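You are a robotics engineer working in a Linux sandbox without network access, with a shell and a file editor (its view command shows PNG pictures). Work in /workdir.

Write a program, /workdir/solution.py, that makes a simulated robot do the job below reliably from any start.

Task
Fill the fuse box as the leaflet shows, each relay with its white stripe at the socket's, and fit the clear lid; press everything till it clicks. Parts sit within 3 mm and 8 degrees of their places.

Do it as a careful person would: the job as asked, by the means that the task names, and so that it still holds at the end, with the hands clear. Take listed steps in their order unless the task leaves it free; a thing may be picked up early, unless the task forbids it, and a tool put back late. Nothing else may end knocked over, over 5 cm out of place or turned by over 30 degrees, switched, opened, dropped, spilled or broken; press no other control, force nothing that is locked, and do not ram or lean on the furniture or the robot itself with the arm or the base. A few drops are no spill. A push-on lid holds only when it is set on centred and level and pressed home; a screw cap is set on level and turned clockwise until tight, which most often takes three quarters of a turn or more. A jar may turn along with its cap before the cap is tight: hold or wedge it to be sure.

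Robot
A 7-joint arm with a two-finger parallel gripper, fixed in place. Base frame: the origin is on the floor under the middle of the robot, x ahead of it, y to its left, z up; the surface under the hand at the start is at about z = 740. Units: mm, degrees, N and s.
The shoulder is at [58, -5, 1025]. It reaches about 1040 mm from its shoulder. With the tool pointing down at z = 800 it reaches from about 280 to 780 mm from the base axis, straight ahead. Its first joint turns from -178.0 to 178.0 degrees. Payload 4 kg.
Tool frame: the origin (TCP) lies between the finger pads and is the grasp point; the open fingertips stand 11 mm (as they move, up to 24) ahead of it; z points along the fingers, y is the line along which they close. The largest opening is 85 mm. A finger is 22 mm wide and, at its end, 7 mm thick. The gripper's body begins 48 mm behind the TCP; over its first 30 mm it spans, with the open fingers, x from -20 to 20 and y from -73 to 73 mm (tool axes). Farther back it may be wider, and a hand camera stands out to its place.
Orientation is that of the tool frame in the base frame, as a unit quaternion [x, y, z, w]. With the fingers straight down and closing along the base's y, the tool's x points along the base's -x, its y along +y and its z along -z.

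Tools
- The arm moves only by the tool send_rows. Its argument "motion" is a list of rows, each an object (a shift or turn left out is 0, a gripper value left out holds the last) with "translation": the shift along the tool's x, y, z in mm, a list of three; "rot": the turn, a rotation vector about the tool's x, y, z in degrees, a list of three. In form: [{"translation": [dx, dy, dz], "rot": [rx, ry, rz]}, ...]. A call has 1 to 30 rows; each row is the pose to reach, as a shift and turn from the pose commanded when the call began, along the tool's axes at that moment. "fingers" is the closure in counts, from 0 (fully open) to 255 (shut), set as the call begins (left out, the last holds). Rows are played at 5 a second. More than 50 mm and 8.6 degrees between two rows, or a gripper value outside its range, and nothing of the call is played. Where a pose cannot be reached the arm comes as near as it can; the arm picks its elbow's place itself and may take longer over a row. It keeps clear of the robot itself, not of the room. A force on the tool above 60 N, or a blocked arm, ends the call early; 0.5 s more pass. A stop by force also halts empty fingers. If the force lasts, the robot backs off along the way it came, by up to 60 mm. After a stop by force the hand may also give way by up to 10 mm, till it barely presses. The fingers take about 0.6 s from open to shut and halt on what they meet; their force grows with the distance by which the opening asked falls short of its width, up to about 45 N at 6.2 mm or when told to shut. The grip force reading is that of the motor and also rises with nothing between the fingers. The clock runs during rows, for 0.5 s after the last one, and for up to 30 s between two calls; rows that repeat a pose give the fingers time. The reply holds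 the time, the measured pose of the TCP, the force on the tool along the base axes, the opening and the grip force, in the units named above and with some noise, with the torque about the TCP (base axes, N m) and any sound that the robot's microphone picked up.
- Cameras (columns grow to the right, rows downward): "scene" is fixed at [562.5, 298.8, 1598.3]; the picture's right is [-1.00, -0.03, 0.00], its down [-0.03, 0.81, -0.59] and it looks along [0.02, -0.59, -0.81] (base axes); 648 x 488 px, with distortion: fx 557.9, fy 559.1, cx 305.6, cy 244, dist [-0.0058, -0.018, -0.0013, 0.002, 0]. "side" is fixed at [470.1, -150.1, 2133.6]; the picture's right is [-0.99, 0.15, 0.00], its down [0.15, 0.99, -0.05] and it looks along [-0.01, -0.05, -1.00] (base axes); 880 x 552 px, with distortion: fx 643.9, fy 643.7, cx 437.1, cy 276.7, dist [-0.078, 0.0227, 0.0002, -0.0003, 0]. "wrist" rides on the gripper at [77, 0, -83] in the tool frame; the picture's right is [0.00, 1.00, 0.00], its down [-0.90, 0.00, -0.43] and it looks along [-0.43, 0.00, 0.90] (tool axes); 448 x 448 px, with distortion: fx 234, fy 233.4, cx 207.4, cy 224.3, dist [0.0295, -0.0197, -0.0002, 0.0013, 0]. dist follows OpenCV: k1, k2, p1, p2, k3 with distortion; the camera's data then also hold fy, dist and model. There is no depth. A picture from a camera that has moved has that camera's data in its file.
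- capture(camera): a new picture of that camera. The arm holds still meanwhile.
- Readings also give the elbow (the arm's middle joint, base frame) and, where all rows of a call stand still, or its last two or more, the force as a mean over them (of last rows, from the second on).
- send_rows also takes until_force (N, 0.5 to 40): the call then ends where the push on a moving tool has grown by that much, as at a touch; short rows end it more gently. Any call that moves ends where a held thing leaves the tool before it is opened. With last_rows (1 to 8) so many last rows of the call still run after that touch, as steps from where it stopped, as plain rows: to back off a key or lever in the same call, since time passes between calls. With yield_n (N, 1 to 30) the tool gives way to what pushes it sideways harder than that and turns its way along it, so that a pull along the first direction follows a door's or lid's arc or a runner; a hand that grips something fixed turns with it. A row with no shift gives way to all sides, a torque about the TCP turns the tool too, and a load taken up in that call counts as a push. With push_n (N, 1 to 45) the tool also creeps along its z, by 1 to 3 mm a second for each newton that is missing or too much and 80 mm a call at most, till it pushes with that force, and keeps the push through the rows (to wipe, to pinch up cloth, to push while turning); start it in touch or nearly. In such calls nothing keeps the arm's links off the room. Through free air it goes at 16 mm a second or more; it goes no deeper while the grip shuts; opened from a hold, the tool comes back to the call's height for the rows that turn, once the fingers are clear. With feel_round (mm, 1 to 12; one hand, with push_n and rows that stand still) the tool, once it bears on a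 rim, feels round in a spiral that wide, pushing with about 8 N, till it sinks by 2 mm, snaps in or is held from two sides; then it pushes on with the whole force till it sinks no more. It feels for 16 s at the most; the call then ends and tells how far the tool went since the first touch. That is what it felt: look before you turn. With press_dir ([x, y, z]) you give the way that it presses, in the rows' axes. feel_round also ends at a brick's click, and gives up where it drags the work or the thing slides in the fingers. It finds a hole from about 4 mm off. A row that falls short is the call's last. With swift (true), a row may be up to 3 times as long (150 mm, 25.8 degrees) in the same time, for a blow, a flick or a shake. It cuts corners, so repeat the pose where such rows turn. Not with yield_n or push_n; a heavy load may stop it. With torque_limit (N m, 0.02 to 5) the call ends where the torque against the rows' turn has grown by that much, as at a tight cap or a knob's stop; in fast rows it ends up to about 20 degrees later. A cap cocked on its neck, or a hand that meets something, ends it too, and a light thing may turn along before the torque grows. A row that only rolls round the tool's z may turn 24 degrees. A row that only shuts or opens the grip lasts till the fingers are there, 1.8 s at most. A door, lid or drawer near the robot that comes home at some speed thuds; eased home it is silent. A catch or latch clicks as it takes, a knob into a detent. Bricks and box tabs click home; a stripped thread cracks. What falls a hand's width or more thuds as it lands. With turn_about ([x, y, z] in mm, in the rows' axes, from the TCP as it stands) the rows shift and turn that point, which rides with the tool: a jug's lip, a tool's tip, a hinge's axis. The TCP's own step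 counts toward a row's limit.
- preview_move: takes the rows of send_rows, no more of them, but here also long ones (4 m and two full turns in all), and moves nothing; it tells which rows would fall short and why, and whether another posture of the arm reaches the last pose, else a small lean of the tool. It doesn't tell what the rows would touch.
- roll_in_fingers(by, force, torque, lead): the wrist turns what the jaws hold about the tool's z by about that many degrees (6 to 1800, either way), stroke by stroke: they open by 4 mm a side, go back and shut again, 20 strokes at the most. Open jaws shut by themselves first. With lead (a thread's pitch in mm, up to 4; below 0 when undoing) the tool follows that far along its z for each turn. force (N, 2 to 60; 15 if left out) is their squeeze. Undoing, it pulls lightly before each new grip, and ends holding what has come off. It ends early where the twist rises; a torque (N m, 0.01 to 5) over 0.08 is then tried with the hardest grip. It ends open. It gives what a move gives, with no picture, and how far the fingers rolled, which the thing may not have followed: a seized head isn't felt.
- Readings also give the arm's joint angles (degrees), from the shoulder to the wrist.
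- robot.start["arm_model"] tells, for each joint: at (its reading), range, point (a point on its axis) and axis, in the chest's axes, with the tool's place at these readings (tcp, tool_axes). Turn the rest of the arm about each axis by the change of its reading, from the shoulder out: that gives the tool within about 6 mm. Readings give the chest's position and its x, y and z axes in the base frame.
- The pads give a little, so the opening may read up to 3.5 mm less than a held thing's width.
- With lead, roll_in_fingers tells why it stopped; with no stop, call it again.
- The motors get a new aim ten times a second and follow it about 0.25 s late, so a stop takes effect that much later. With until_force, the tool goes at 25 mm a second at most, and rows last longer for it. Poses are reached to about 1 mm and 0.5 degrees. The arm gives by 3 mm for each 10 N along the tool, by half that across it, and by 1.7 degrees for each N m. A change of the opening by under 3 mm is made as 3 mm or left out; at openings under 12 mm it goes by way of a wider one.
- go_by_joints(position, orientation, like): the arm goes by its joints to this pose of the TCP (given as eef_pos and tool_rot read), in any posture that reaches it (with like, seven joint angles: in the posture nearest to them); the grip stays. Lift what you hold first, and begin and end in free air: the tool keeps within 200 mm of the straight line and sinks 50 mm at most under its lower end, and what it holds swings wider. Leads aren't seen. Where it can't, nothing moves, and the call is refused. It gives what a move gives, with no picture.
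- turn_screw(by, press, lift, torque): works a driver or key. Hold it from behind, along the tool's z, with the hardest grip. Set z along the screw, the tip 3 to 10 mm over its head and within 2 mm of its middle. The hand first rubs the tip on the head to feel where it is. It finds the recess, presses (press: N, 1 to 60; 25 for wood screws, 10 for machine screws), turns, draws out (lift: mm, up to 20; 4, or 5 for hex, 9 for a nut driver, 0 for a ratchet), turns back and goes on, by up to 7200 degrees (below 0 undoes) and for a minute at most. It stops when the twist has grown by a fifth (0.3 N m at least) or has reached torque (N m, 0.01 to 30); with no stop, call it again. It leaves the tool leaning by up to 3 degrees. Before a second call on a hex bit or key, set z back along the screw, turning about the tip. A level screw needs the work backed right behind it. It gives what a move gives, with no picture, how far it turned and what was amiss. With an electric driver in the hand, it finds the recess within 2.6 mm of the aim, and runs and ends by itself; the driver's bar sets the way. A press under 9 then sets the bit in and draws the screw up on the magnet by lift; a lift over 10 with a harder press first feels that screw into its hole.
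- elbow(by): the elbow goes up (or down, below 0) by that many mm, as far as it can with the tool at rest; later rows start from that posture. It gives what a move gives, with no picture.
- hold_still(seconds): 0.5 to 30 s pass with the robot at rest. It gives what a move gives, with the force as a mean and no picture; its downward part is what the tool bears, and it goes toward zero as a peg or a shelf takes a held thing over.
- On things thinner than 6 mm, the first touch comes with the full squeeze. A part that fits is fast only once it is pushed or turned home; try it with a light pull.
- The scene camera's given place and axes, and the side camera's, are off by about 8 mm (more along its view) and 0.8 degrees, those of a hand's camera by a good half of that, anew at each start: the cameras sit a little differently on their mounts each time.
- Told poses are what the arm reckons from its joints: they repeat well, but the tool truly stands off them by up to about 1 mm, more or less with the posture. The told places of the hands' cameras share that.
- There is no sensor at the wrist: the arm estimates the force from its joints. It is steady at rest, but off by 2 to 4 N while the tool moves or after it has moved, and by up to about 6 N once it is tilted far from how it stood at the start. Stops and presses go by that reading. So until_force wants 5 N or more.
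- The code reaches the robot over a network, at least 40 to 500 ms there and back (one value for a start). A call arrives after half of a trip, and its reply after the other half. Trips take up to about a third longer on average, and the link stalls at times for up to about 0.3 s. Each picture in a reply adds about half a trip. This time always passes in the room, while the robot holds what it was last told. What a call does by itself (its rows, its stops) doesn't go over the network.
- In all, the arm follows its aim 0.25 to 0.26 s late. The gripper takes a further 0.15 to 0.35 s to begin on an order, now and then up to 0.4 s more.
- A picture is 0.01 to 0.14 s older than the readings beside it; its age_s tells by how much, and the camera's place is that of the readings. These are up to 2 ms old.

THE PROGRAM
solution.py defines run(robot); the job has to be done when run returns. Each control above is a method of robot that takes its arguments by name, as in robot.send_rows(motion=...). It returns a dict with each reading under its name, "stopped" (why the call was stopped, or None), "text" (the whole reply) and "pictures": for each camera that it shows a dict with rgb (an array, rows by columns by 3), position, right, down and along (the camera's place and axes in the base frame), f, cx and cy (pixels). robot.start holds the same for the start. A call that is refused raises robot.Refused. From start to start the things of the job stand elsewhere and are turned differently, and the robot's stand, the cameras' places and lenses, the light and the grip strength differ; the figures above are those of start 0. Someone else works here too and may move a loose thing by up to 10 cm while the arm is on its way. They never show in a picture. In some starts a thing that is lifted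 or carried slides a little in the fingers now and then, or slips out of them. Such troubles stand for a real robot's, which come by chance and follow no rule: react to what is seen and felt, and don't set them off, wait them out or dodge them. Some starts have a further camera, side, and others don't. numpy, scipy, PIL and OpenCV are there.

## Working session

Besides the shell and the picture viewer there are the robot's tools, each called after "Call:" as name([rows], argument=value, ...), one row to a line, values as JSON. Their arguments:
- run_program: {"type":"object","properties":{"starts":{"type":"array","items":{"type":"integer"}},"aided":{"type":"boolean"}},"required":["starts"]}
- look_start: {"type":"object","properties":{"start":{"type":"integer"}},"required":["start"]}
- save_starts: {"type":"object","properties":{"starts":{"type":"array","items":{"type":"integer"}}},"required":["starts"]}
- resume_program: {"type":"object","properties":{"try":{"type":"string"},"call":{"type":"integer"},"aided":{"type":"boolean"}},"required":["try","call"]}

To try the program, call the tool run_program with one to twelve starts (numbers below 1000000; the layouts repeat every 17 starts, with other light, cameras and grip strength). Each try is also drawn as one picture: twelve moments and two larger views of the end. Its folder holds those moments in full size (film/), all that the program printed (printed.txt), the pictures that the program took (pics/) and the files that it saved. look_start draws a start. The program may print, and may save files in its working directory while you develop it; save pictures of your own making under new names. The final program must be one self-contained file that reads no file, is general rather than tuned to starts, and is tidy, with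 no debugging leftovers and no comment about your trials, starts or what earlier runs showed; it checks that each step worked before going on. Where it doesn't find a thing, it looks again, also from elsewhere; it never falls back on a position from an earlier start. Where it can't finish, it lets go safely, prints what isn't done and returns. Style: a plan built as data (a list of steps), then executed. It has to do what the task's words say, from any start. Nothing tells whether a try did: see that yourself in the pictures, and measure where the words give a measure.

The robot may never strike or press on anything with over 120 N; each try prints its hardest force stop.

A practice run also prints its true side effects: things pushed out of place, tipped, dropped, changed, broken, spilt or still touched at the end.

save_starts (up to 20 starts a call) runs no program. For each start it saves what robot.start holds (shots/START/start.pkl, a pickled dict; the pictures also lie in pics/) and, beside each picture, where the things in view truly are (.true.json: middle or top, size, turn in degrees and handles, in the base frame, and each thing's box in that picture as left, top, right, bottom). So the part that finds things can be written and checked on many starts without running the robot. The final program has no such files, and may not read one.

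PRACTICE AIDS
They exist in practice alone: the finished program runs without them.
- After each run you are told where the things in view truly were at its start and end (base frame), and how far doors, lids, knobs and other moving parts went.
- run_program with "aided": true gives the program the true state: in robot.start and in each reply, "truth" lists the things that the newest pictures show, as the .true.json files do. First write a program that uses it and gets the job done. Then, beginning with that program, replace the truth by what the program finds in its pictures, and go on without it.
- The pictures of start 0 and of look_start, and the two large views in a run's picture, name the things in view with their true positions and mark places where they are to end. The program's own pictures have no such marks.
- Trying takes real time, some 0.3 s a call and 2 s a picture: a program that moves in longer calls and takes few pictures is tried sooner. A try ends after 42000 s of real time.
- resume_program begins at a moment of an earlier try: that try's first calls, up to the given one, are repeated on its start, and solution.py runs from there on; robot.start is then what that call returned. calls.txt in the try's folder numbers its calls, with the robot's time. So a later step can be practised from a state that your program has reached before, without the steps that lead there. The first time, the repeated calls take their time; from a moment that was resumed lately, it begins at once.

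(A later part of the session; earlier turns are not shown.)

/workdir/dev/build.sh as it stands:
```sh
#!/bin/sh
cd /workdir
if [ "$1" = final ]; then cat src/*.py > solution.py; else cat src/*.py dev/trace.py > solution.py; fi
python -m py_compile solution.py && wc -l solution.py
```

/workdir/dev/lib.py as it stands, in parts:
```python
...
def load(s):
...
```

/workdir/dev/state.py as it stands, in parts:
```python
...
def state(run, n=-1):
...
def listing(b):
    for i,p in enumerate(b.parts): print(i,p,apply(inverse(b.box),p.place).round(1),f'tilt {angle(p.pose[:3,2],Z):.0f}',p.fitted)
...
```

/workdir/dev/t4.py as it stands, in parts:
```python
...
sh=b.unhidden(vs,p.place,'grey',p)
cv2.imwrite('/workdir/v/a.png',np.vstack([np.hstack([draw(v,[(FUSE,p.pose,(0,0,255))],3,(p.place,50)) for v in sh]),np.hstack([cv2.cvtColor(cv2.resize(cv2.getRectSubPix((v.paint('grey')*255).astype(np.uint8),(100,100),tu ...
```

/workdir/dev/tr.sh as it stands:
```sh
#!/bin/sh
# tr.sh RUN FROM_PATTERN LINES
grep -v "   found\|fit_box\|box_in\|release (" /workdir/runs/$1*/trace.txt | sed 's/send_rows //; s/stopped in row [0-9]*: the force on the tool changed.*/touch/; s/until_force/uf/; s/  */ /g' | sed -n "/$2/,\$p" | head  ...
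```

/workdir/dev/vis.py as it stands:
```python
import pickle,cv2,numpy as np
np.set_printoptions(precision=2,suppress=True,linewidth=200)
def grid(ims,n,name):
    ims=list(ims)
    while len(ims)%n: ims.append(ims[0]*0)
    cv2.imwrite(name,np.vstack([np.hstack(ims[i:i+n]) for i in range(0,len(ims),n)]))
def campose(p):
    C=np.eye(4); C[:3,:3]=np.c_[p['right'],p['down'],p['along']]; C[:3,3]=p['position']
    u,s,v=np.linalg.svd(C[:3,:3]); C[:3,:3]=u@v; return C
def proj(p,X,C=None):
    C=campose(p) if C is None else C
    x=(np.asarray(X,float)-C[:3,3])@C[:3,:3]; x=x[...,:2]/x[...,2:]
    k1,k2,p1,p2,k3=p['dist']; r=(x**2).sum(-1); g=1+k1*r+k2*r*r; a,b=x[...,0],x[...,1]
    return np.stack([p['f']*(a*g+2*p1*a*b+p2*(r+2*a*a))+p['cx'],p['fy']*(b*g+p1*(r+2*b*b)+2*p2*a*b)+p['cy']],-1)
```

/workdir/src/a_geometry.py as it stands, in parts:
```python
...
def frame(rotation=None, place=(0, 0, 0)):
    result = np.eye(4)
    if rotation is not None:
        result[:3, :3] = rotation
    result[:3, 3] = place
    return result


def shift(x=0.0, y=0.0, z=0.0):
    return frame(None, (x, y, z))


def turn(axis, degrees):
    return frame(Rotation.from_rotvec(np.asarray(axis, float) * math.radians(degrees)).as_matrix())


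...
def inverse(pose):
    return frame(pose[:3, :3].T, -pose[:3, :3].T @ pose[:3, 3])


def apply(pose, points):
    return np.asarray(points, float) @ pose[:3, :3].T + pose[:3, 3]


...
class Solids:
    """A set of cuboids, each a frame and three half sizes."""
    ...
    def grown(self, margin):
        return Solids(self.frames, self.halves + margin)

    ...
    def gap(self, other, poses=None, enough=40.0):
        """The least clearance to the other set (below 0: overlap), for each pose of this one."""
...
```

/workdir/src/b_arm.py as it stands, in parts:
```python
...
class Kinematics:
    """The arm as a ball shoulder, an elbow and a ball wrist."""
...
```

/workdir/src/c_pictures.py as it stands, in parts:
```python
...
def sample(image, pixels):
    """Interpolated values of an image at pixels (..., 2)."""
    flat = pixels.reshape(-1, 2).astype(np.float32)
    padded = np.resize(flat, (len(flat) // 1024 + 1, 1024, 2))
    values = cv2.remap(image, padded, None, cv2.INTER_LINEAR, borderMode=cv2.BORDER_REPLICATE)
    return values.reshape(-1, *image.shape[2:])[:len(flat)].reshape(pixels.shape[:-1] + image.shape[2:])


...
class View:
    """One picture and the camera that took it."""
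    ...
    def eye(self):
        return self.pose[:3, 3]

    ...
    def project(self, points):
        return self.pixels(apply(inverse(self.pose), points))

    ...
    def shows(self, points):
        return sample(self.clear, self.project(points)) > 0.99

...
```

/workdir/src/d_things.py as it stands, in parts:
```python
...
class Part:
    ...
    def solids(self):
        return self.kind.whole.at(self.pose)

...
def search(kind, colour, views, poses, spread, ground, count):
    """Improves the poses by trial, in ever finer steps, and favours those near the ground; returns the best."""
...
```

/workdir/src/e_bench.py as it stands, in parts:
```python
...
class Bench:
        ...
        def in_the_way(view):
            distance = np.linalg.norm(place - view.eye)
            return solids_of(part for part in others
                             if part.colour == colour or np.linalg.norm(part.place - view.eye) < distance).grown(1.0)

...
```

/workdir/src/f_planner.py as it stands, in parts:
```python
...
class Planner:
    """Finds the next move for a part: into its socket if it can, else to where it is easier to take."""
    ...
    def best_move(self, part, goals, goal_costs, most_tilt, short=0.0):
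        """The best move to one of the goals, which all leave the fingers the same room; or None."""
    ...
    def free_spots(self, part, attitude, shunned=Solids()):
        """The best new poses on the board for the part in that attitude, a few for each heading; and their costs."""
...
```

Call:
resume_program(try="039_start34", call=728)

```text
start 34: the program ran to its end; ended at 1452 s after 0 calls; force stops 0; side effects: none; picture: runs/041_start34/film.png
truly, at the start (base frame, mm): grey relay middle [747.0, -47.0, 767.0], turned -135.0 degrees; blue relay middle [593.0, -74.0, 754.0], turned 92.0 degrees; grey relay middle [741.0, 19.0, 763.0], turned 126.0 degrees; orange relay middle [704.0, -89.0, 767.0], turned -135.0 degrees; yellow fuse middle [335.0, -389.0, 755.0], turned 134.0 degrees; red fuse middle [504.0, -393.0, 755.0], turned -177.0 degrees; green fuse middle [409.0, -504.0, 755.0], turned 143.0 degrees; pink fuse middle [355.0, -252.0, 746.0], turned 80.0 degrees; green fuse middle [307.0, -325.0, 746.0], turned -179.0 degrees; blue fuse middle [296.0, -531.0, 746.0], turned -119.0 degrees; pink fuse middle [435.0, -449.0, 755.0], turned 13.0 degrees; clear lid middle [817.0, -160.0, 781.0], turned -135.0 degrees; white fuse middle [492.0, -450.0, 761.0], turned -135.0 degrees; engine fuse box middle [630.0, -305.0, 777.0], turned -135.0 degrees
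truly, at the end (base frame, mm): grey relay middle [689.0, -284.0, 800.0], turned -135.0 degrees; blue relay middle [662.0, -310.0, 800.0], turned -136.0 degrees; grey relay middle [635.0, -337.0, 800.0], turned -135.0 degrees; orange relay middle [609.0, -364.0, 800.0], turned -135.0 degrees; yellow fuse middle [658.0, -240.0, 793.0], turned -135.0 degrees; red fuse middle [643.0, -255.0, 793.0], turned 45.0 degrees; green fuse middle [596.0, -302.0, 793.0], turned 45.0 degrees; pink fuse middle [611.0, -286.0, 793.0], turned 45.0 degrees; green fuse middle [627.0, -271.0, 793.0], turned 45.0 degrees; blue fuse middle [580.0, -318.0, 793.0], turned 45.0 degrees; pink fuse middle [417.0, -447.0, 755.0], turned -75.0 degrees; clear lid middle [817.0, -160.0, 781.0], turned -135.0 degrees; white fuse middle [492.0, -450.0, 761.0], turned -135.0 degrees; fuse box board middle [619.0, -294.0, 744.0], turned -135.0 degrees; engine fuse box middle [630.0, -305.0, 777.0], turned -135.0 degrees; fuse box leaflet middle [782.0, -508.0, 873.0], turned -134.0 degrees
{'stopped': None, 'text': "time_s: 1451.6\neef_pos: [406.8, -349.8, 840.8]\ntool_rot: [0.931, 0.053, 0.244, -0.266]\nwrist_force: [-1.5, -0.4, -0.9]\nwrist_torque: [-0.03, 0.14, -0.28]\nopening: 85.2\ngrasp_force: 0.0\njoint angles: [-94.2, 65.3, -55.3, 81.4, 9.1, 63.8, 57.4]\nelbow: [24.1, -377.9, 1206.0]\njoints allow a turn about the tool's z of: [280.0, -160.0]\nchest position: [-0.0, 0.2, 1024.8]\nchest axes: [[1.0, -0.0001, 0.0], [0.0001, 1.0, 0.0], [0.0, 0.0, 1.0]]", 'time_s': 1451.6, 'eef_pos': [406.8, -349.8, 840.8], 'tool_rot': [0.931, 0.053, 0.244, -0.266], 'wrist_force': [-1.5, -0.4, -0.9], 'wrist_torque': [-0.03, 0.14, -0.28], 'opening': 85.2, 'grasp_force': 0.0, 'joint angles': [-94.2, 65.3, -55.3, 81.4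, 9.1, 63.8, 57.4], 'elbow': [24.1, -377.9, 1206.0], "joints allow a turn about the tool's z of": [280.0, -160.0], 'chest position': [-0.0, 0.2, 1024.8], 'chest axes': [[1.0, -0.0001, 0.0], [0.0001, 1.0, 0.0], [0.0, 0.0, 1.0]]} ['stopped', 'text', 'time_s', 'eef_pos', 'tool_rot', 'wrist_force', 'wrist_torque', 'opening', 'grasp_force', 'joint angles', 'elbow', "joints allow a turn about the tool's z of", 'chest position', 'chest axes', 'pictures', 'arm_model']
```

```bash
cd /workdir; ls runs/041_start34 runs/041_start34/film runs/041_start34/pics | head -30; dev/build.sh final
```

```text
runs/041_start34:
calls.txt
film
film.png
printed.txt
solution.py

runs/041_start34/film:
00_0s.png
01_44s.png
02_110s.png
03_158s.png
04_226s.png
05_321s.png
06_505s.png
07_704s.png
08_916s.png
09_1073s.png
10_1258s.png
11_1452s.png
1859 solution.pyls: cannot access 'runs/041_start34/pics': No such file or directory
```

View /workdir/runs/041_start34/film.png

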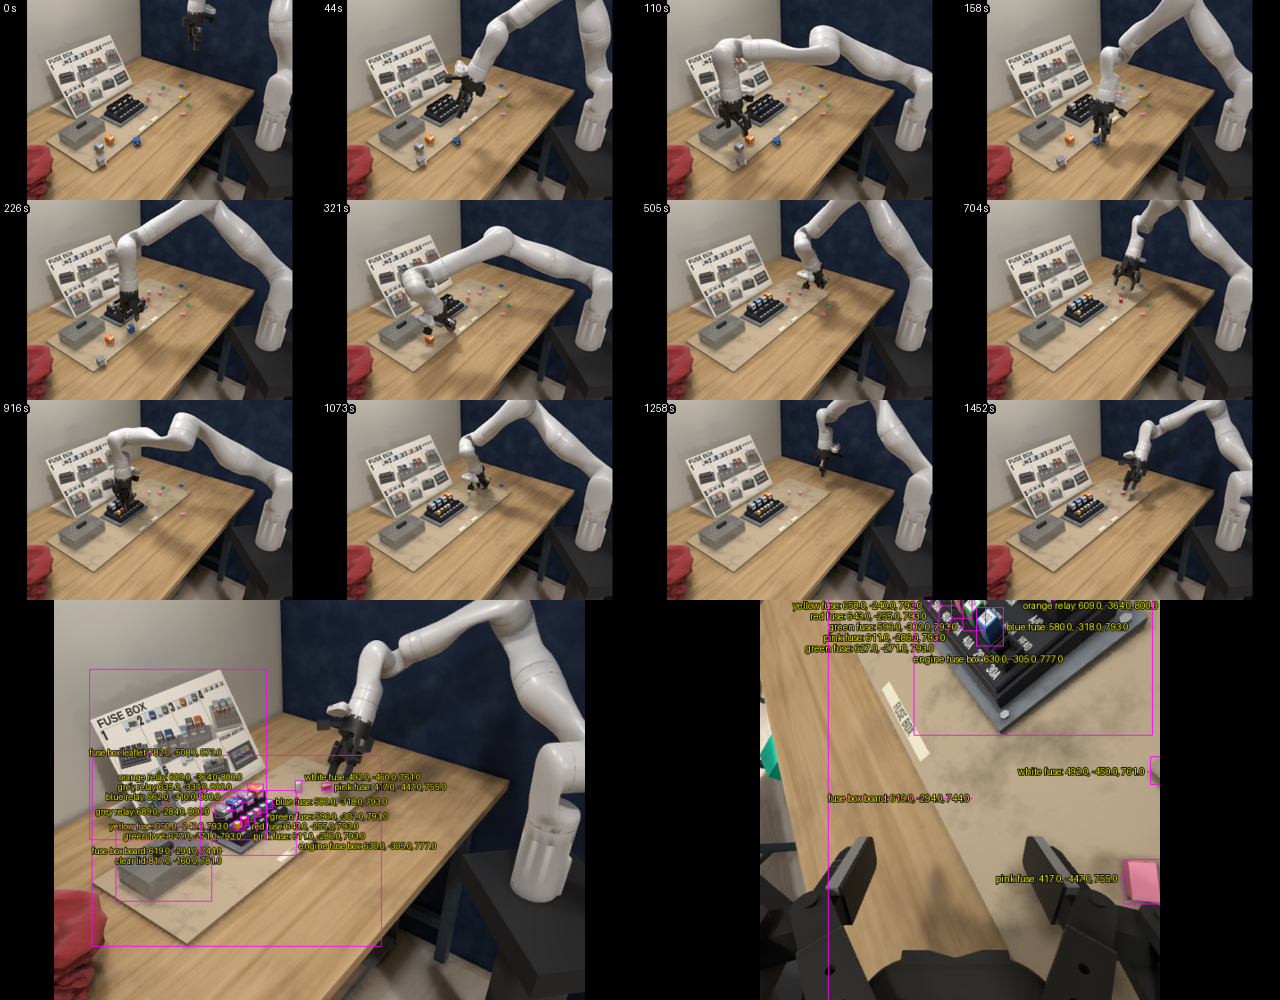

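```bash
cd /workdir; cat > solution.py <<'E'
def run(robot):
    s = robot.start
    print(s['text'])
E
cat > dev/elbows.py <<'E'
from lib import *
for d in sorted(glob.glob('/workdir/runs/0[2-9]*')):
    try: L=pickle.load(open(d+'/looks.pkl','rb'))
    except Exception: continue
    s=int(d.split('start')[1]); k=Kinematics(pickle.load(open(f'/workdir/shots/{s%17}/start.pkl','rb')))
    b=L[-1]['box']
    if b is None: continue
    E=np.array([apply(inverse(b),(frame(None,k.shoulder)@turn(Z,l['joints'][0])@turn(Y,l['joints'][1])@shift(z=k.upper))[:3,3]) for l in L])
    J=np.array([l['joints'] for l in L]); i=E[:,0].argmax()
    print(d[-11:],'sh',apply(inverse(b),k.shoulder).round(),'max x',E[i].round(),'j3',J[i,2],'|j3| pct',np.percentile(abs(J[:,2]),[50,90,100]).round(), 'min z',E[:,2].min().round())
E
cd dev; python elbows.py
```

```text
Traceback (most recent call last):
  File "/workdir/dev/elbows.py", line 8, in <module>
    E=np.array([apply(inverse(b),(frame(None,k.shoulder)@turn(Z,l['joints'][0])@turn(Y,l['joints'][1])@shift(z=k.upper))[:3,3]) for l in L])
                                                                ~^^^^^^^^^^
KeyError: 'joints'
```

Call:
resume_program(try="039_start34", call=729)

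```text
start 34: the program ran to its end; ended at 1454 s after 0 calls; force stops 0; side effects: none; picture: runs/042_start34/film.png
truly, at the start (base frame, mm): grey relay middle [747.0, -47.0, 767.0], turned -135.0 degrees; blue relay middle [593.0, -74.0, 754.0], turned 92.0 degrees; grey relay middle [741.0, 19.0, 763.0], turned 126.0 degrees; orange relay middle [704.0, -89.0, 767.0], turned -135.0 degrees; yellow fuse middle [335.0, -389.0, 755.0], turned 134.0 degrees; red fuse middle [504.0, -393.0, 755.0], turned -177.0 degrees; green fuse middle [409.0, -504.0, 755.0], turned 143.0 degrees; pink fuse middle [355.0, -252.0, 746.0], turned 80.0 degrees; green fuse middle [307.0, -325.0, 746.0], turned -179.0 degrees; blue fuse middle [296.0, -531.0, 746.0], turned -119.0 degrees; pink fuse middle [435.0, -449.0, 755.0], turned 13.0 degrees; clear lid middle [817.0, -160.0, 781.0], turned -135.0 degrees; white fuse middle [492.0, -450.0, 761.0], turned -135.0 degrees; engine fuse box middle [630.0, -305.0, 777.0], turned -135.0 degrees
truly, at the end (base frame, mm): grey relay middle [689.0, -284.0, 800.0], turned -135.0 degrees; blue relay middle [662.0, -310.0, 800.0], turned -136.0 degrees; grey relay middle [635.0, -337.0, 800.0], turned -135.0 degrees; orange relay middle [609.0, -364.0, 800.0], turned -135.0 degrees; yellow fuse middle [658.0, -240.0, 793.0], turned -135.0 degrees; red fuse middle [643.0, -255.0, 793.0], turned 45.0 degrees; green fuse middle [596.0, -302.0, 793.0], turned 45.0 degrees; pink fuse middle [611.0, -286.0, 793.0], turned 45.0 degrees; green fuse middle [627.0, -271.0, 793.0], turned 45.0 degrees; blue fuse middle [580.0, -318.0, 793.0], turned 45.0 degrees; pink fuse middle [417.0, -447.0, 755.0], turned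 -75.0 degrees; clear lid middle [817.0, -160.0, 781.0], turned -135.0 degrees; white fuse middle [492.0, -450.0, 761.0], turned -135.0 degrees; engine fuse box middle [630.0, -305.0, 777.0], turned -135.0 degrees; fuse box board middle [619.0, -294.0, 744.0], turned -135.0 degrees; fuse box leaflet middle [782.0, -508.0, 873.0], turned -134.0 degrees
time_s: 1454.2
eef_pos: [405.8, -435.9, 871.1]
tool_rot: [0.887, 0.117, 0.435, -0.096]
wrist_force: [-0.7, -0.3, -0.9]
wrist_torque: [-0.29, 0.36, 0.06]
opening: 85.2
grasp_force: 0.0
joint angles: [-108.8, 69.6, -63.4, 86.7, 5.5, 46.3, 83.3]
elbow: [-74.9, -368.9, 1177.0]
joints allow a turn about the tool's z of: [310.0, -130.0]
the upper arm leant on something, up to 21 N
chest position: [-0.0, 0.2, 1024.8]
chest axes: [[1.0, 0.0, 0.0], [0.0, 1.0, 0.0], [0.0, 0.0, 1.0]]
stops so far: 1
stopped in row 6: the arm was blocked (upper arm on something outside); the commanded pose is now the measured one
```

```bash
cd /workdir; dev/build.sh final; cd dev; sed -i 's/    if b is None: continue/    if b is None or "joints" not in L[0]: continue/' elbows.py; python elbows.py; ./tr.sh 040_start33 "STEP grey relay into HORN" 24; cat > t33.py <<'E'
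from state import *
d=glob.glob('/workdir/runs/040_start33')[0]; L=pickle.load(open(d+'/looks.pkl','rb'))
n=[l['n'] for l in L if sum(p[3] for p in l['parts'])==2][0]
b,l=state('040_start33',n); listing(b); print(b.box)
E
python t33.py
```

```text
1859 solution.py
030_start21 sh [  38. -619.  276.] max x [ 424. -469.  349.] j3 -69.7 |j3| pct [12. 39. 70.] min z 347.0
030_start24 sh [  88. -668.  275.] max x [ 425. -464.  421.] j3 -42.0 |j3| pct [13. 34. 49.] min z 397.0
030_start25 sh [ 188. -619.  275.] max x [ 521. -368.  330.] j3 -62.8 |j3| pct [15. 41. 63.] min z 330.0
030_start26 sh [ 131. -551.  276.] max x [ 506. -375.  348.] j3 -63.1 |j3| pct [12. 39. 63.] min z 348.0
030_start27 sh [  37. -619.  276.] max x [ 420. -516.  419.] j3 -56.2 |j3| pct [16. 41. 69.] min z 352.0
030_start28 sh [ 138. -619.  276.] max x [ 503. -445.  391.] j3 -63.1 |j3| pct [14. 36. 80.] min z 336.0
032_start27 sh [  37. -619.  276.] max x [ 354. -381.  419.] j3 -48.1 |j3| pct [12. 29. 65.] min z 366.0
033_start27 sh [  37. -618.  276.] max x [ 227. -305.  483.] j3 -4.5 |j3| pct [10. 26. 36.] min z 461.0
034_start27 sh [  37. -618.  275.] max x [ 243. -311.  476.] j3 -15.8 |j3| pct [11. 26. 39.] min z 454.0
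035_start27 sh [  37. -618.  275.] max x [ 284. -301.  400.] j3 -26.4 |j3| pct [14. 32. 35.] min z 400.0
036_start27 sh [  38. -618.  276.] max x [ 287. -303.  400.] j3 -26.8 |j3| pct [15. 31. 42.] min z 400.0
037_start24 sh [  88. -668.  275.] max x [ 252. -515.  632.] j3 -3.9 |j3| pct [13. 29. 54.] min z 408.0
038_start24 sh [  88. -669.  276.] max x [ 344. -383.  449.] j3 -42.5 |j3| pct [10. 31. 53.] min z 400.0
038_start28 sh [ 137. -619.  276.] max x [ 477. -388.  368.] j3 -66.4 |j3| pct [17. 34. 80.] min z 368.0
040_start33 sh [  88. -619.  275.] max x [ 465. -458.  370.] j3 -56.5 |j3| pct [14. 35. 61.] min z 370.0
040_start34 sh [ 188. -618.  276.] max x [ 534. -379.  289.] j3 -73.5 |j3| pct [14. 42. 74.] min z 289.0
[290] STEP grey relay into HORN
[307] TROUBLE in inspect it is not where it was
[334] inspect #150 pic41 grey relay (-306.9,2.1,13.5) tilt 90 ERR (0.4,0.1,0.4) tilt 90 yaw 14 14
[334] pick cost 7.4 w 28.0 op 46.0 tilt 55>35 to (-125.0,-125.0,23.5) up 1 short 0.0
[342] confirm pic42 grey relay (-306.6,2.1,13.5) tilt 90 ERR (0.7,0.1,0.3) tilt 90 yaw 21
[353] #161 elbow {} (-315.3,-19.8,86.3) F (0.0,0.3,0.1) op 28.4 
[362] carry #164 pic43 grey relay (-125.2,-124.8,55.7) tilt 0 ERR (0.3,-0.4,0.5) tilt 3 yaw 0 op 28.1 shift (1.4,-0.0,2.0) 0.0
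[364] #166 {'uf': 6.0} (-137.7,-125.1,44.2) F (0.6,0.1,0.4) op 28.1 touch
[378] #174 elbow {} (-69.0,-126.9,68.6) F (1.1,-0.1,0.2) op 84.8 
[386] inspect #176 pic46 grey relay (-125.6,-124.8,17.5) tilt 0 ERR (0.6,0.3,0.4) tilt 0 yaw -0 14
[386] pick cost 3.1 w 28.0 op 46.0 tilt 0>0 to (19.0,27.0,56.3) up 1 short 0
[397] confirm pic47 grey relay (-125.8,-125.0,17.5) tilt 0 ERR (0.4,0.1,0.3) tilt 0 yaw 0
[404] #184 elbow {} (-126.1,-124.9,110.1) F (-0.4,-2.9,0.0) op 28.1 
[413] carry #187 pic48 grey relay (18.7,27.3,85.8) tilt 0 ERR (-0.6,-0.4,-0.4) tilt 0 yaw 0 op 28.1 shift (-0.1,-0.0,0.8) 0.0
[421] #194 {'uf': 6.0} (18.4,26.9,92.1) F (1.5,-1.0,2.0) op 28.1 touch
[424] #195 {'uf': 15.0} 15 (18.2,28.0,88.6) F (1.6,-2.7,0.1) op 28.1 touch
[428] #196 {'uf': 25.0} 25 (18.4,28.1,88.2) F (1.8,-2.0,2.7) op 28.1 touch
[431] #197 {'uf': 35.0} 35 (18.5,27.8,81.7) F (-0.6,-1.6,0.7) op 28.1 snap touch
[436] set_in True (-0.4,-0.5,-2.1)
[438] height pic49 -0.1 grey relay (19.0,27.0,50.8) tilt 0 ERR (0.3,0.0,0.6) tilt 0 yaw -0
[438] STEP orange relay into A/C
[458] inspect #208 pic52 orange relay (-205.1,-100.3,17.5) tilt 0 ERR (-0.4,0.1,0.4) tilt 0 yaw 0 14
[458] pick cost 5.9 w 28.0 op 34.0 tilt 0>0 to (57.0,27.0,56.3) up 1 short 0
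[466] confirm pic53 orange relay (-205.2,-100.2,17.5) tilt 0 ERR (-0.5,0.2,0.3) tilt 0 yaw -0
0 red fuse [162.   82.1   5.5] tilt 90 False
1 pink fuse [156.7 -18.7   5.8] tilt 90 False
2 pink fuse [237.9  64.4   5.6] tilt 90 False
3 green fuse [272.   52.    5.6] tilt 90 False
4 green fuse [187.8 -78.5   5.8] tilt 90 False
5 yellow fuse [ 221.9 -112.4    5.5] tilt 90 False
6 blue relay [-19.   27.   56.3] tilt 0 True
7 blue fuse [329.7 -52.5   5.6] tilt 90 False
8 orange relay [-205.  -100.2   23.1] tilt 0 False
9 lid [-199.9   24.6   24.1] tilt 0 False
10 grey relay [-57.   27.   56.3] tilt 0 True
11 grey relay [-315.5  -71.3   13.5] tilt 90 False
12 grey fuse [199.9   5.2  11.6] tilt 0 False
[[  -0.71    0.71    0.    559.14]
 [  -0.71   -0.71    0.   -375.72]
 [   0.      0.      1.    749.84]
 [   0.      0.      0.      1.  ]]
```

```bash
cd /workdir/dev; cat > t33.py <<'E'
from state import *
d=glob.glob('/workdir/runs/040_start33')[0]; L=pickle.load(open(d+'/looks.pkl','rb'))
n=[l['n'] for l in L if sum(p[3] for p in l['parts'])==2][0]
b,l=state('040_start33',n)
p=b.parts[11]; lid=b.parts[9]
p.pose=frame((turn(Z,-2)@p.pose)[:3,:3],p.place+(39,-88,0))
print(inverse(b.box)@p.pose, inverse(b.box)@lid.pose, p.solids.gap(lid.solids))
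P=Planner(b)
t=time.time()
for name,att in (('up',P.UPRIGHT),('ly',P.LYING),('ov',P.OVERTURNED)):
    for a in att:
        sp,c=P.free_spots(p,a); m=P.best_move(p,sp,c,62); print(name,len(sp),m and m.cost)
print(P.in_the_way(p,p.solids.grown(40)))
for room in (p.solids.grown(40),p.solids.grown(20),Solids()):
    sp,c=P.free_spots(lid,np.eye(4),room); print(len(sp),c,[apply(inverse(b.box),s[:3,3]).round() for s in sp]); m=P.best_move(lid,sp,c,62); print(m and m.cost)
E
OMP_NUM_THREADS=1 python t33.py
```

```text
[[   0.     -0.93   -0.36 -280.9 ]
 [   0.      0.36   -0.93   18.55]
 [   1.      0.      0.     13.5 ]
 [   0.      0.      0.      1.  ]] [[   0.04    1.      0.   -199.89]
 [  -1.      0.04   -0.     24.61]
 [  -0.     -0.      1.     24.11]
 [   0.      0.      0.      1.  ]] [9.27]
up 96 None
ly 96 None
ly 96 None
ly 96 None
ly 96 None
ov 96 None
[Part(kind=<lib.Kind object at 0x7f22f8256e90>, colour='grey', pose=array([[  -0.73,   -0.68,   -0.  ,  717.96],
       [   0.68,   -0.73,   -0.  , -251.88],
       [  -0.  ,   -0.  ,    1.  ,  773.94],
       [   0.  ,    0.  ,    0.  ,    1.  ]]), fitted=False, earlier_poses=())]
0 [] []
None
0 [] []
None
2 [ 6.6 16.6] [array([-175.,   30.,   24.]), array([-175.,   30.,   24.])]
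13.992572234237013
```

```bash
cd /workdir; python - <<'E'
import glob,re,numpy as np
for f in sorted(glob.glob('runs/0[2-4]*/trace.txt')):
    L=open(f).read().split('\n')
    for i,l in enumerate(L):
        if 'left the tool' in l and '#' in l:
            p=np.array(eval(re.search(r'\(([-\d.,]+)\)',l).group(0)))
            pk=[x for x in L[:i] if '  pick' in x][-1]
            nx=[x for x in L[i:] if 'inspect #' in x][:1]
            if nx:
                q=np.array(eval(re.search(r'\(([-\d.,]+)\)',nx[0]).group(0)))
                print(f[5:16],re.search(r'row \d+',l).group(0),p.round(),re.search(r'pic\d+ (\w+ \w+)',nx[0]).group(1),q.round(),'dist',np.linalg.norm((p-q)[:2]).round(),re.search(r'tilt \S+ to \S+',pk).group(0))
E
cd dev; cat > edge.py <<'E'
from lib import *
ims=[]
for s in (0,1,2,3,5,8,11,14,16):
    st=pickle.load(open(f'/workdir/shots/{s}/start.pkl','rb'))
    T={}
    for f in glob.glob(f'/workdir/shots/{s}/pics/*.true.json'):
        j=json.load(open(f)); j=j if isinstance(j,list) else j.get('things',j)
        for t in j: T[t['name']]=t
    t=T.get('engine fuse box')
    if not t: continue
    c=t.get('centre',t.get('middle')); B=frame(None,(c[0],c[1],749))@turn(Z,t['yaw'])
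    v=View(st['pictures']['scene'])
    xs,ys=np.meshgrid(np.arange(-900,800,4.),np.arange(500,-600,-4.))
    P=apply(B,np.dstack([xs,ys,xs*0-9]))
    im=(sample(v.rgb,v.project(P))*v.shows(P)[...,None])[...,::-1].astype(np.uint8).copy()
    for y in (-400,-330,200): cv2.line(im,(0,(500-y)//4),(424,(500-y)//4),(0,0,255),1)
    for x in (-520,520,600): cv2.line(im,((x+900)//4,0),((x+900)//4,275),(0,255,0),1)
    cv2.putText(im,str(s),(5,20),0,0.7,(255,255,255),2); ims.append(im)
while len(ims)%3: ims.append(ims[0]*0)
cv2.imwrite('/workdir/v/a.png',np.vstack([np.hstack(ims[i:i+3]) for i in range(0,len(ims),3)]))
E
python edge.py
```

```text
023_start19 row 3 [-173. -176.   88.] blue relay [-171. -238.    5.] dist 62.0 tilt 22>60 to (-50.0,-125.0,23.5)
023_start19 row 1 [144. -88.  98.] pink fuse [152. -92.  12.] dist 9.0 tilt 0>0 to (0.0,-26.0,44.0)
023_start19 row 24 [260. -63.  87.] blue fuse [266. -61.   6.] dist 6.0 tilt 0>0 to (200.0,-90.0,6.0)
025_start15 row 3 [  50. -124.  140.] red fuse [ -46. -130.    6.] dist 96.0 tilt 0>0 to (50.0,-125.0,6.0)
030_start21 row 5 [ 79. -68. 111.] pink fuse [105. -89.  12.] dist 33.0 tilt 0>0 to (-0.0,-26.0,44.0)
030_start26 row 12 [282.  47.  86.] green fuse [284.  49.   6.] dist 3.0 tilt 0>0 to (275.0,30.0,6.0)
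030_start26 row 3 [-229.    0.  136.] clear lid [-228.    6.   32.] dist 6.0 tilt 0>0 to (0.0,0.0,50.0)
030_start28 row 22 [ 176. -125.   88.] pink fuse [ 177. -127.    6.] dist 3.0 tilt 0>0 to (175.0,-125.0,6.0)
038_start28 row 10 [  99. -124.   85.] green fuse [  99. -127.   12.] dist 2.0 tilt 0>0 to (100.0,-125.0,12.0)
038_start28 row 18 [  97. -128.   82.] green fuse [  98. -128.   12.] dist 1.0 tilt 0>0 to (100.0,-125.0,12.0)
038_start28 row 6 [ 175. -126.   87.] pink fuse [ 175. -130.   12.] dist 4.0 tilt 0>0 to (175.0,-125.0,12.0)
040_start33 row 5 [  83. -128.   82.] red fuse [  70. -102.    6.] dist 29.0 tilt 30>60 to (50.0,-125.0,12.0)
040_start33 row 5 [  36. -121.   87.] red fuse [  46. -128.    6.] dist 12.0 tilt 5>5 to (25.0,-125.0,7.0)
040_start33 row 29 [  72. -125.   84.] red fuse [  64. -225.   -3.] dist 100.0 tilt 30>60 to (50.0,-125.0,12.0)
040_start34 row 3 [-102. -126.  110.] blue relay [-103. -124.   18.] dist 2.0 tilt 0>0 to (-19.0,27.0,56.3)
040_start34 row 23 [-111. -125.   99.] grey relay [-130.  -79.   14.] dist 50.0 tilt 60>30 to (-100.0,-125.0,23.5)
040_start34 row 3 [ -74. -125.  111.] grey relay [ -75. -124.   18.] dist 1.0 tilt 0>0 to (19.0,27.0,56.3)
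040_start34 row 20 [299. -91.  87.] blue fuse [302. -90.   6.] dist 3.0 tilt 0>0 to (300.0,-90.0,6.0)
```

View /workdir/v/a.png

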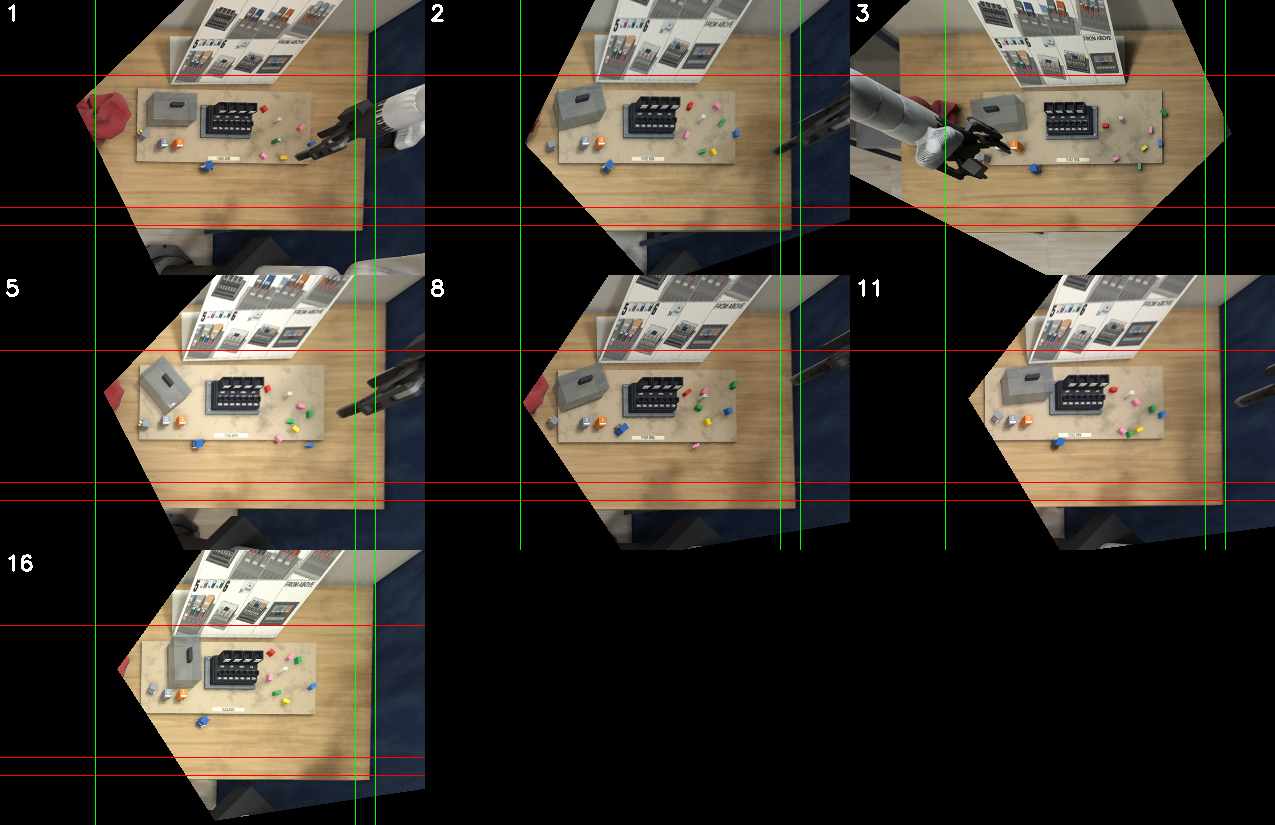

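```bash
cd /workdir/dev; cat plans.sh; cat $(grep -o '[a-z_0-9]*\.py' plans.sh | sort -u); cat ed.py
```

```text
cd /workdir; export OMP_NUM_THREADS=1 OPENBLAS_NUM_THREADS=1; (python dev/plan_test.py 0 1 2 3 4 5 6 7 8 > /tmp/p1.txt 2>&1 &  python dev/plan_test.py 9 10 11 12 13 14 15 16 > /tmp/p2.txt 2>&1; wait); cat /tmp/p1.txt /tmp/p2.txt | sed -E 's/@-?[0-9]+,-?[0-9]+//g; s/\[[0-9] 0>0\]/./g; s/\[([0-9]|1[0-4]) [0-9]+>[0-9]+L\]/L/g; s/\[([0-9]|1[0-4]) [0-9]+>[0-9]+\]/+/g'
from layouts import *
class FakeArm: pass
def truthpart(t,B):
    col,k=t['name'].split(); kind={'fuse':FUSE,'relay':RELAY,'lid':LID}[k]; col={'white':'grey','clear':'grey'}.get(col,col)
    R=turn(Z,t['yaw'])@turn(X,t['tilt']) if k=='fuse' or t['tilt']!=90 else turn(Z,t['yaw'])@turn(X,90)
    P=frame(R[:3,:3],t['centre'])@shift(z={'fuse':0,'relay':5.5,'lid':-7.8}[k])
    g=kind.whole.gap(GROUND.at(B),P)[0]
    return Part(kind,col,raised(P,-g if abs(g)<2 else 0))
STEPS=[(RELAY,c,s) for c,s in zip(('grey','blue','grey','orange'),RELAY_SOCKETS)]+[(FUSE,c,s) for c,s in zip('yellow red green pink green blue pink'.split(),FUSE_SOCKETS)]+[(LID,'grey',(0,0))]
if __name__=='__main__':
 pl=None
 for s in map(int,sys.argv[1:]):
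    st,B,th=layout(s); arm=FakeArm(); arm.kinematics=Kinematics(st)
    b=Bench.__new__(Bench); b.arm=arm; b.box=B; b.clutter=Solids(); b.unseen=Solids()
    b.parts=[truthpart(t,B) for t in th if 'box' not in t['name'] and 'white' not in t['name'] and 'size' in t]+[Part(FUSE,'grey',B@shift(200,5,12))]
    if pl is None: pl=Planner(b)
    pl.bench=b; pl.kinematics=arm.kinematics; t0=time.time(); line=f'{s}:'
    for kind,col,xy in STEPS:
        part=min((p for p in b.parts if p.kind is kind and p.colour==col and not p.fitted),key=lambda p:np.linalg.norm(p.place-arm.kinematics.shoulder))
        line+=f' {col[:2]}{kind.name[0]}'
        for k in range(6):
            m=pl.into_socket(part,B@shift(*xy,kind.seat)); fin=m is not None
            m=m or pl.aside(part)
            if m is None:
                ns,room=pl.neighbours(part)
                for o in ns:
                    m=pl.aside(o,room)
                    if m: o.pose=m.goal; line+=f'<moved {o} to {apply(inverse(B),o.place).round()}>'; break
                if m: continue
            if m is None: line+=' FAIL'; part.pose=B@shift(*xy,kind.seat); break
            tl=lambda P:angle((P@m.grasp)[:3,2],-Z)
            line+=f"[{m.cost:.0f} {tl(part.pose):.0f}>{tl(m.goal):.0f}"+('' if fin else '@%d,%d'%tuple(apply(inverse(B),m.goal[:3,3]).round()[:2])+('' if m.goal[2,2]>.9 else 'L'))+('S' if m.short else '')+('' if m.opening_before-m.width>17 else f' p{m.opening_before-m.width:.0f}')+']'
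            part.earlier_poses+=(part.pose,); part.pose=m.goal
            if fin: break
        part.fitted=True
    print(line,f'{time.time()-t0:.0f}s',flush=True)
def sub(path, old, new):
    path = '/workdir/' + path
    s = open(path).read()
    assert s.count(old) == 1, (path, old[:70], s.count(old))
    open(path, 'w').write(s.replace(old, new))
def cut(path, start, end, new):
    """Replaces from start up to (not including) end; end None = to the file's end."""
    path = '/workdir/' + path
    s = open(path).read()
    assert s.count(start) == 1, (path, start[:70], s.count(start))
    i = s.index(start); j = len(s) if end is None else s.index(end, i + 1)
    open(path, 'w').write(s[:i] + new + s[j:])
```

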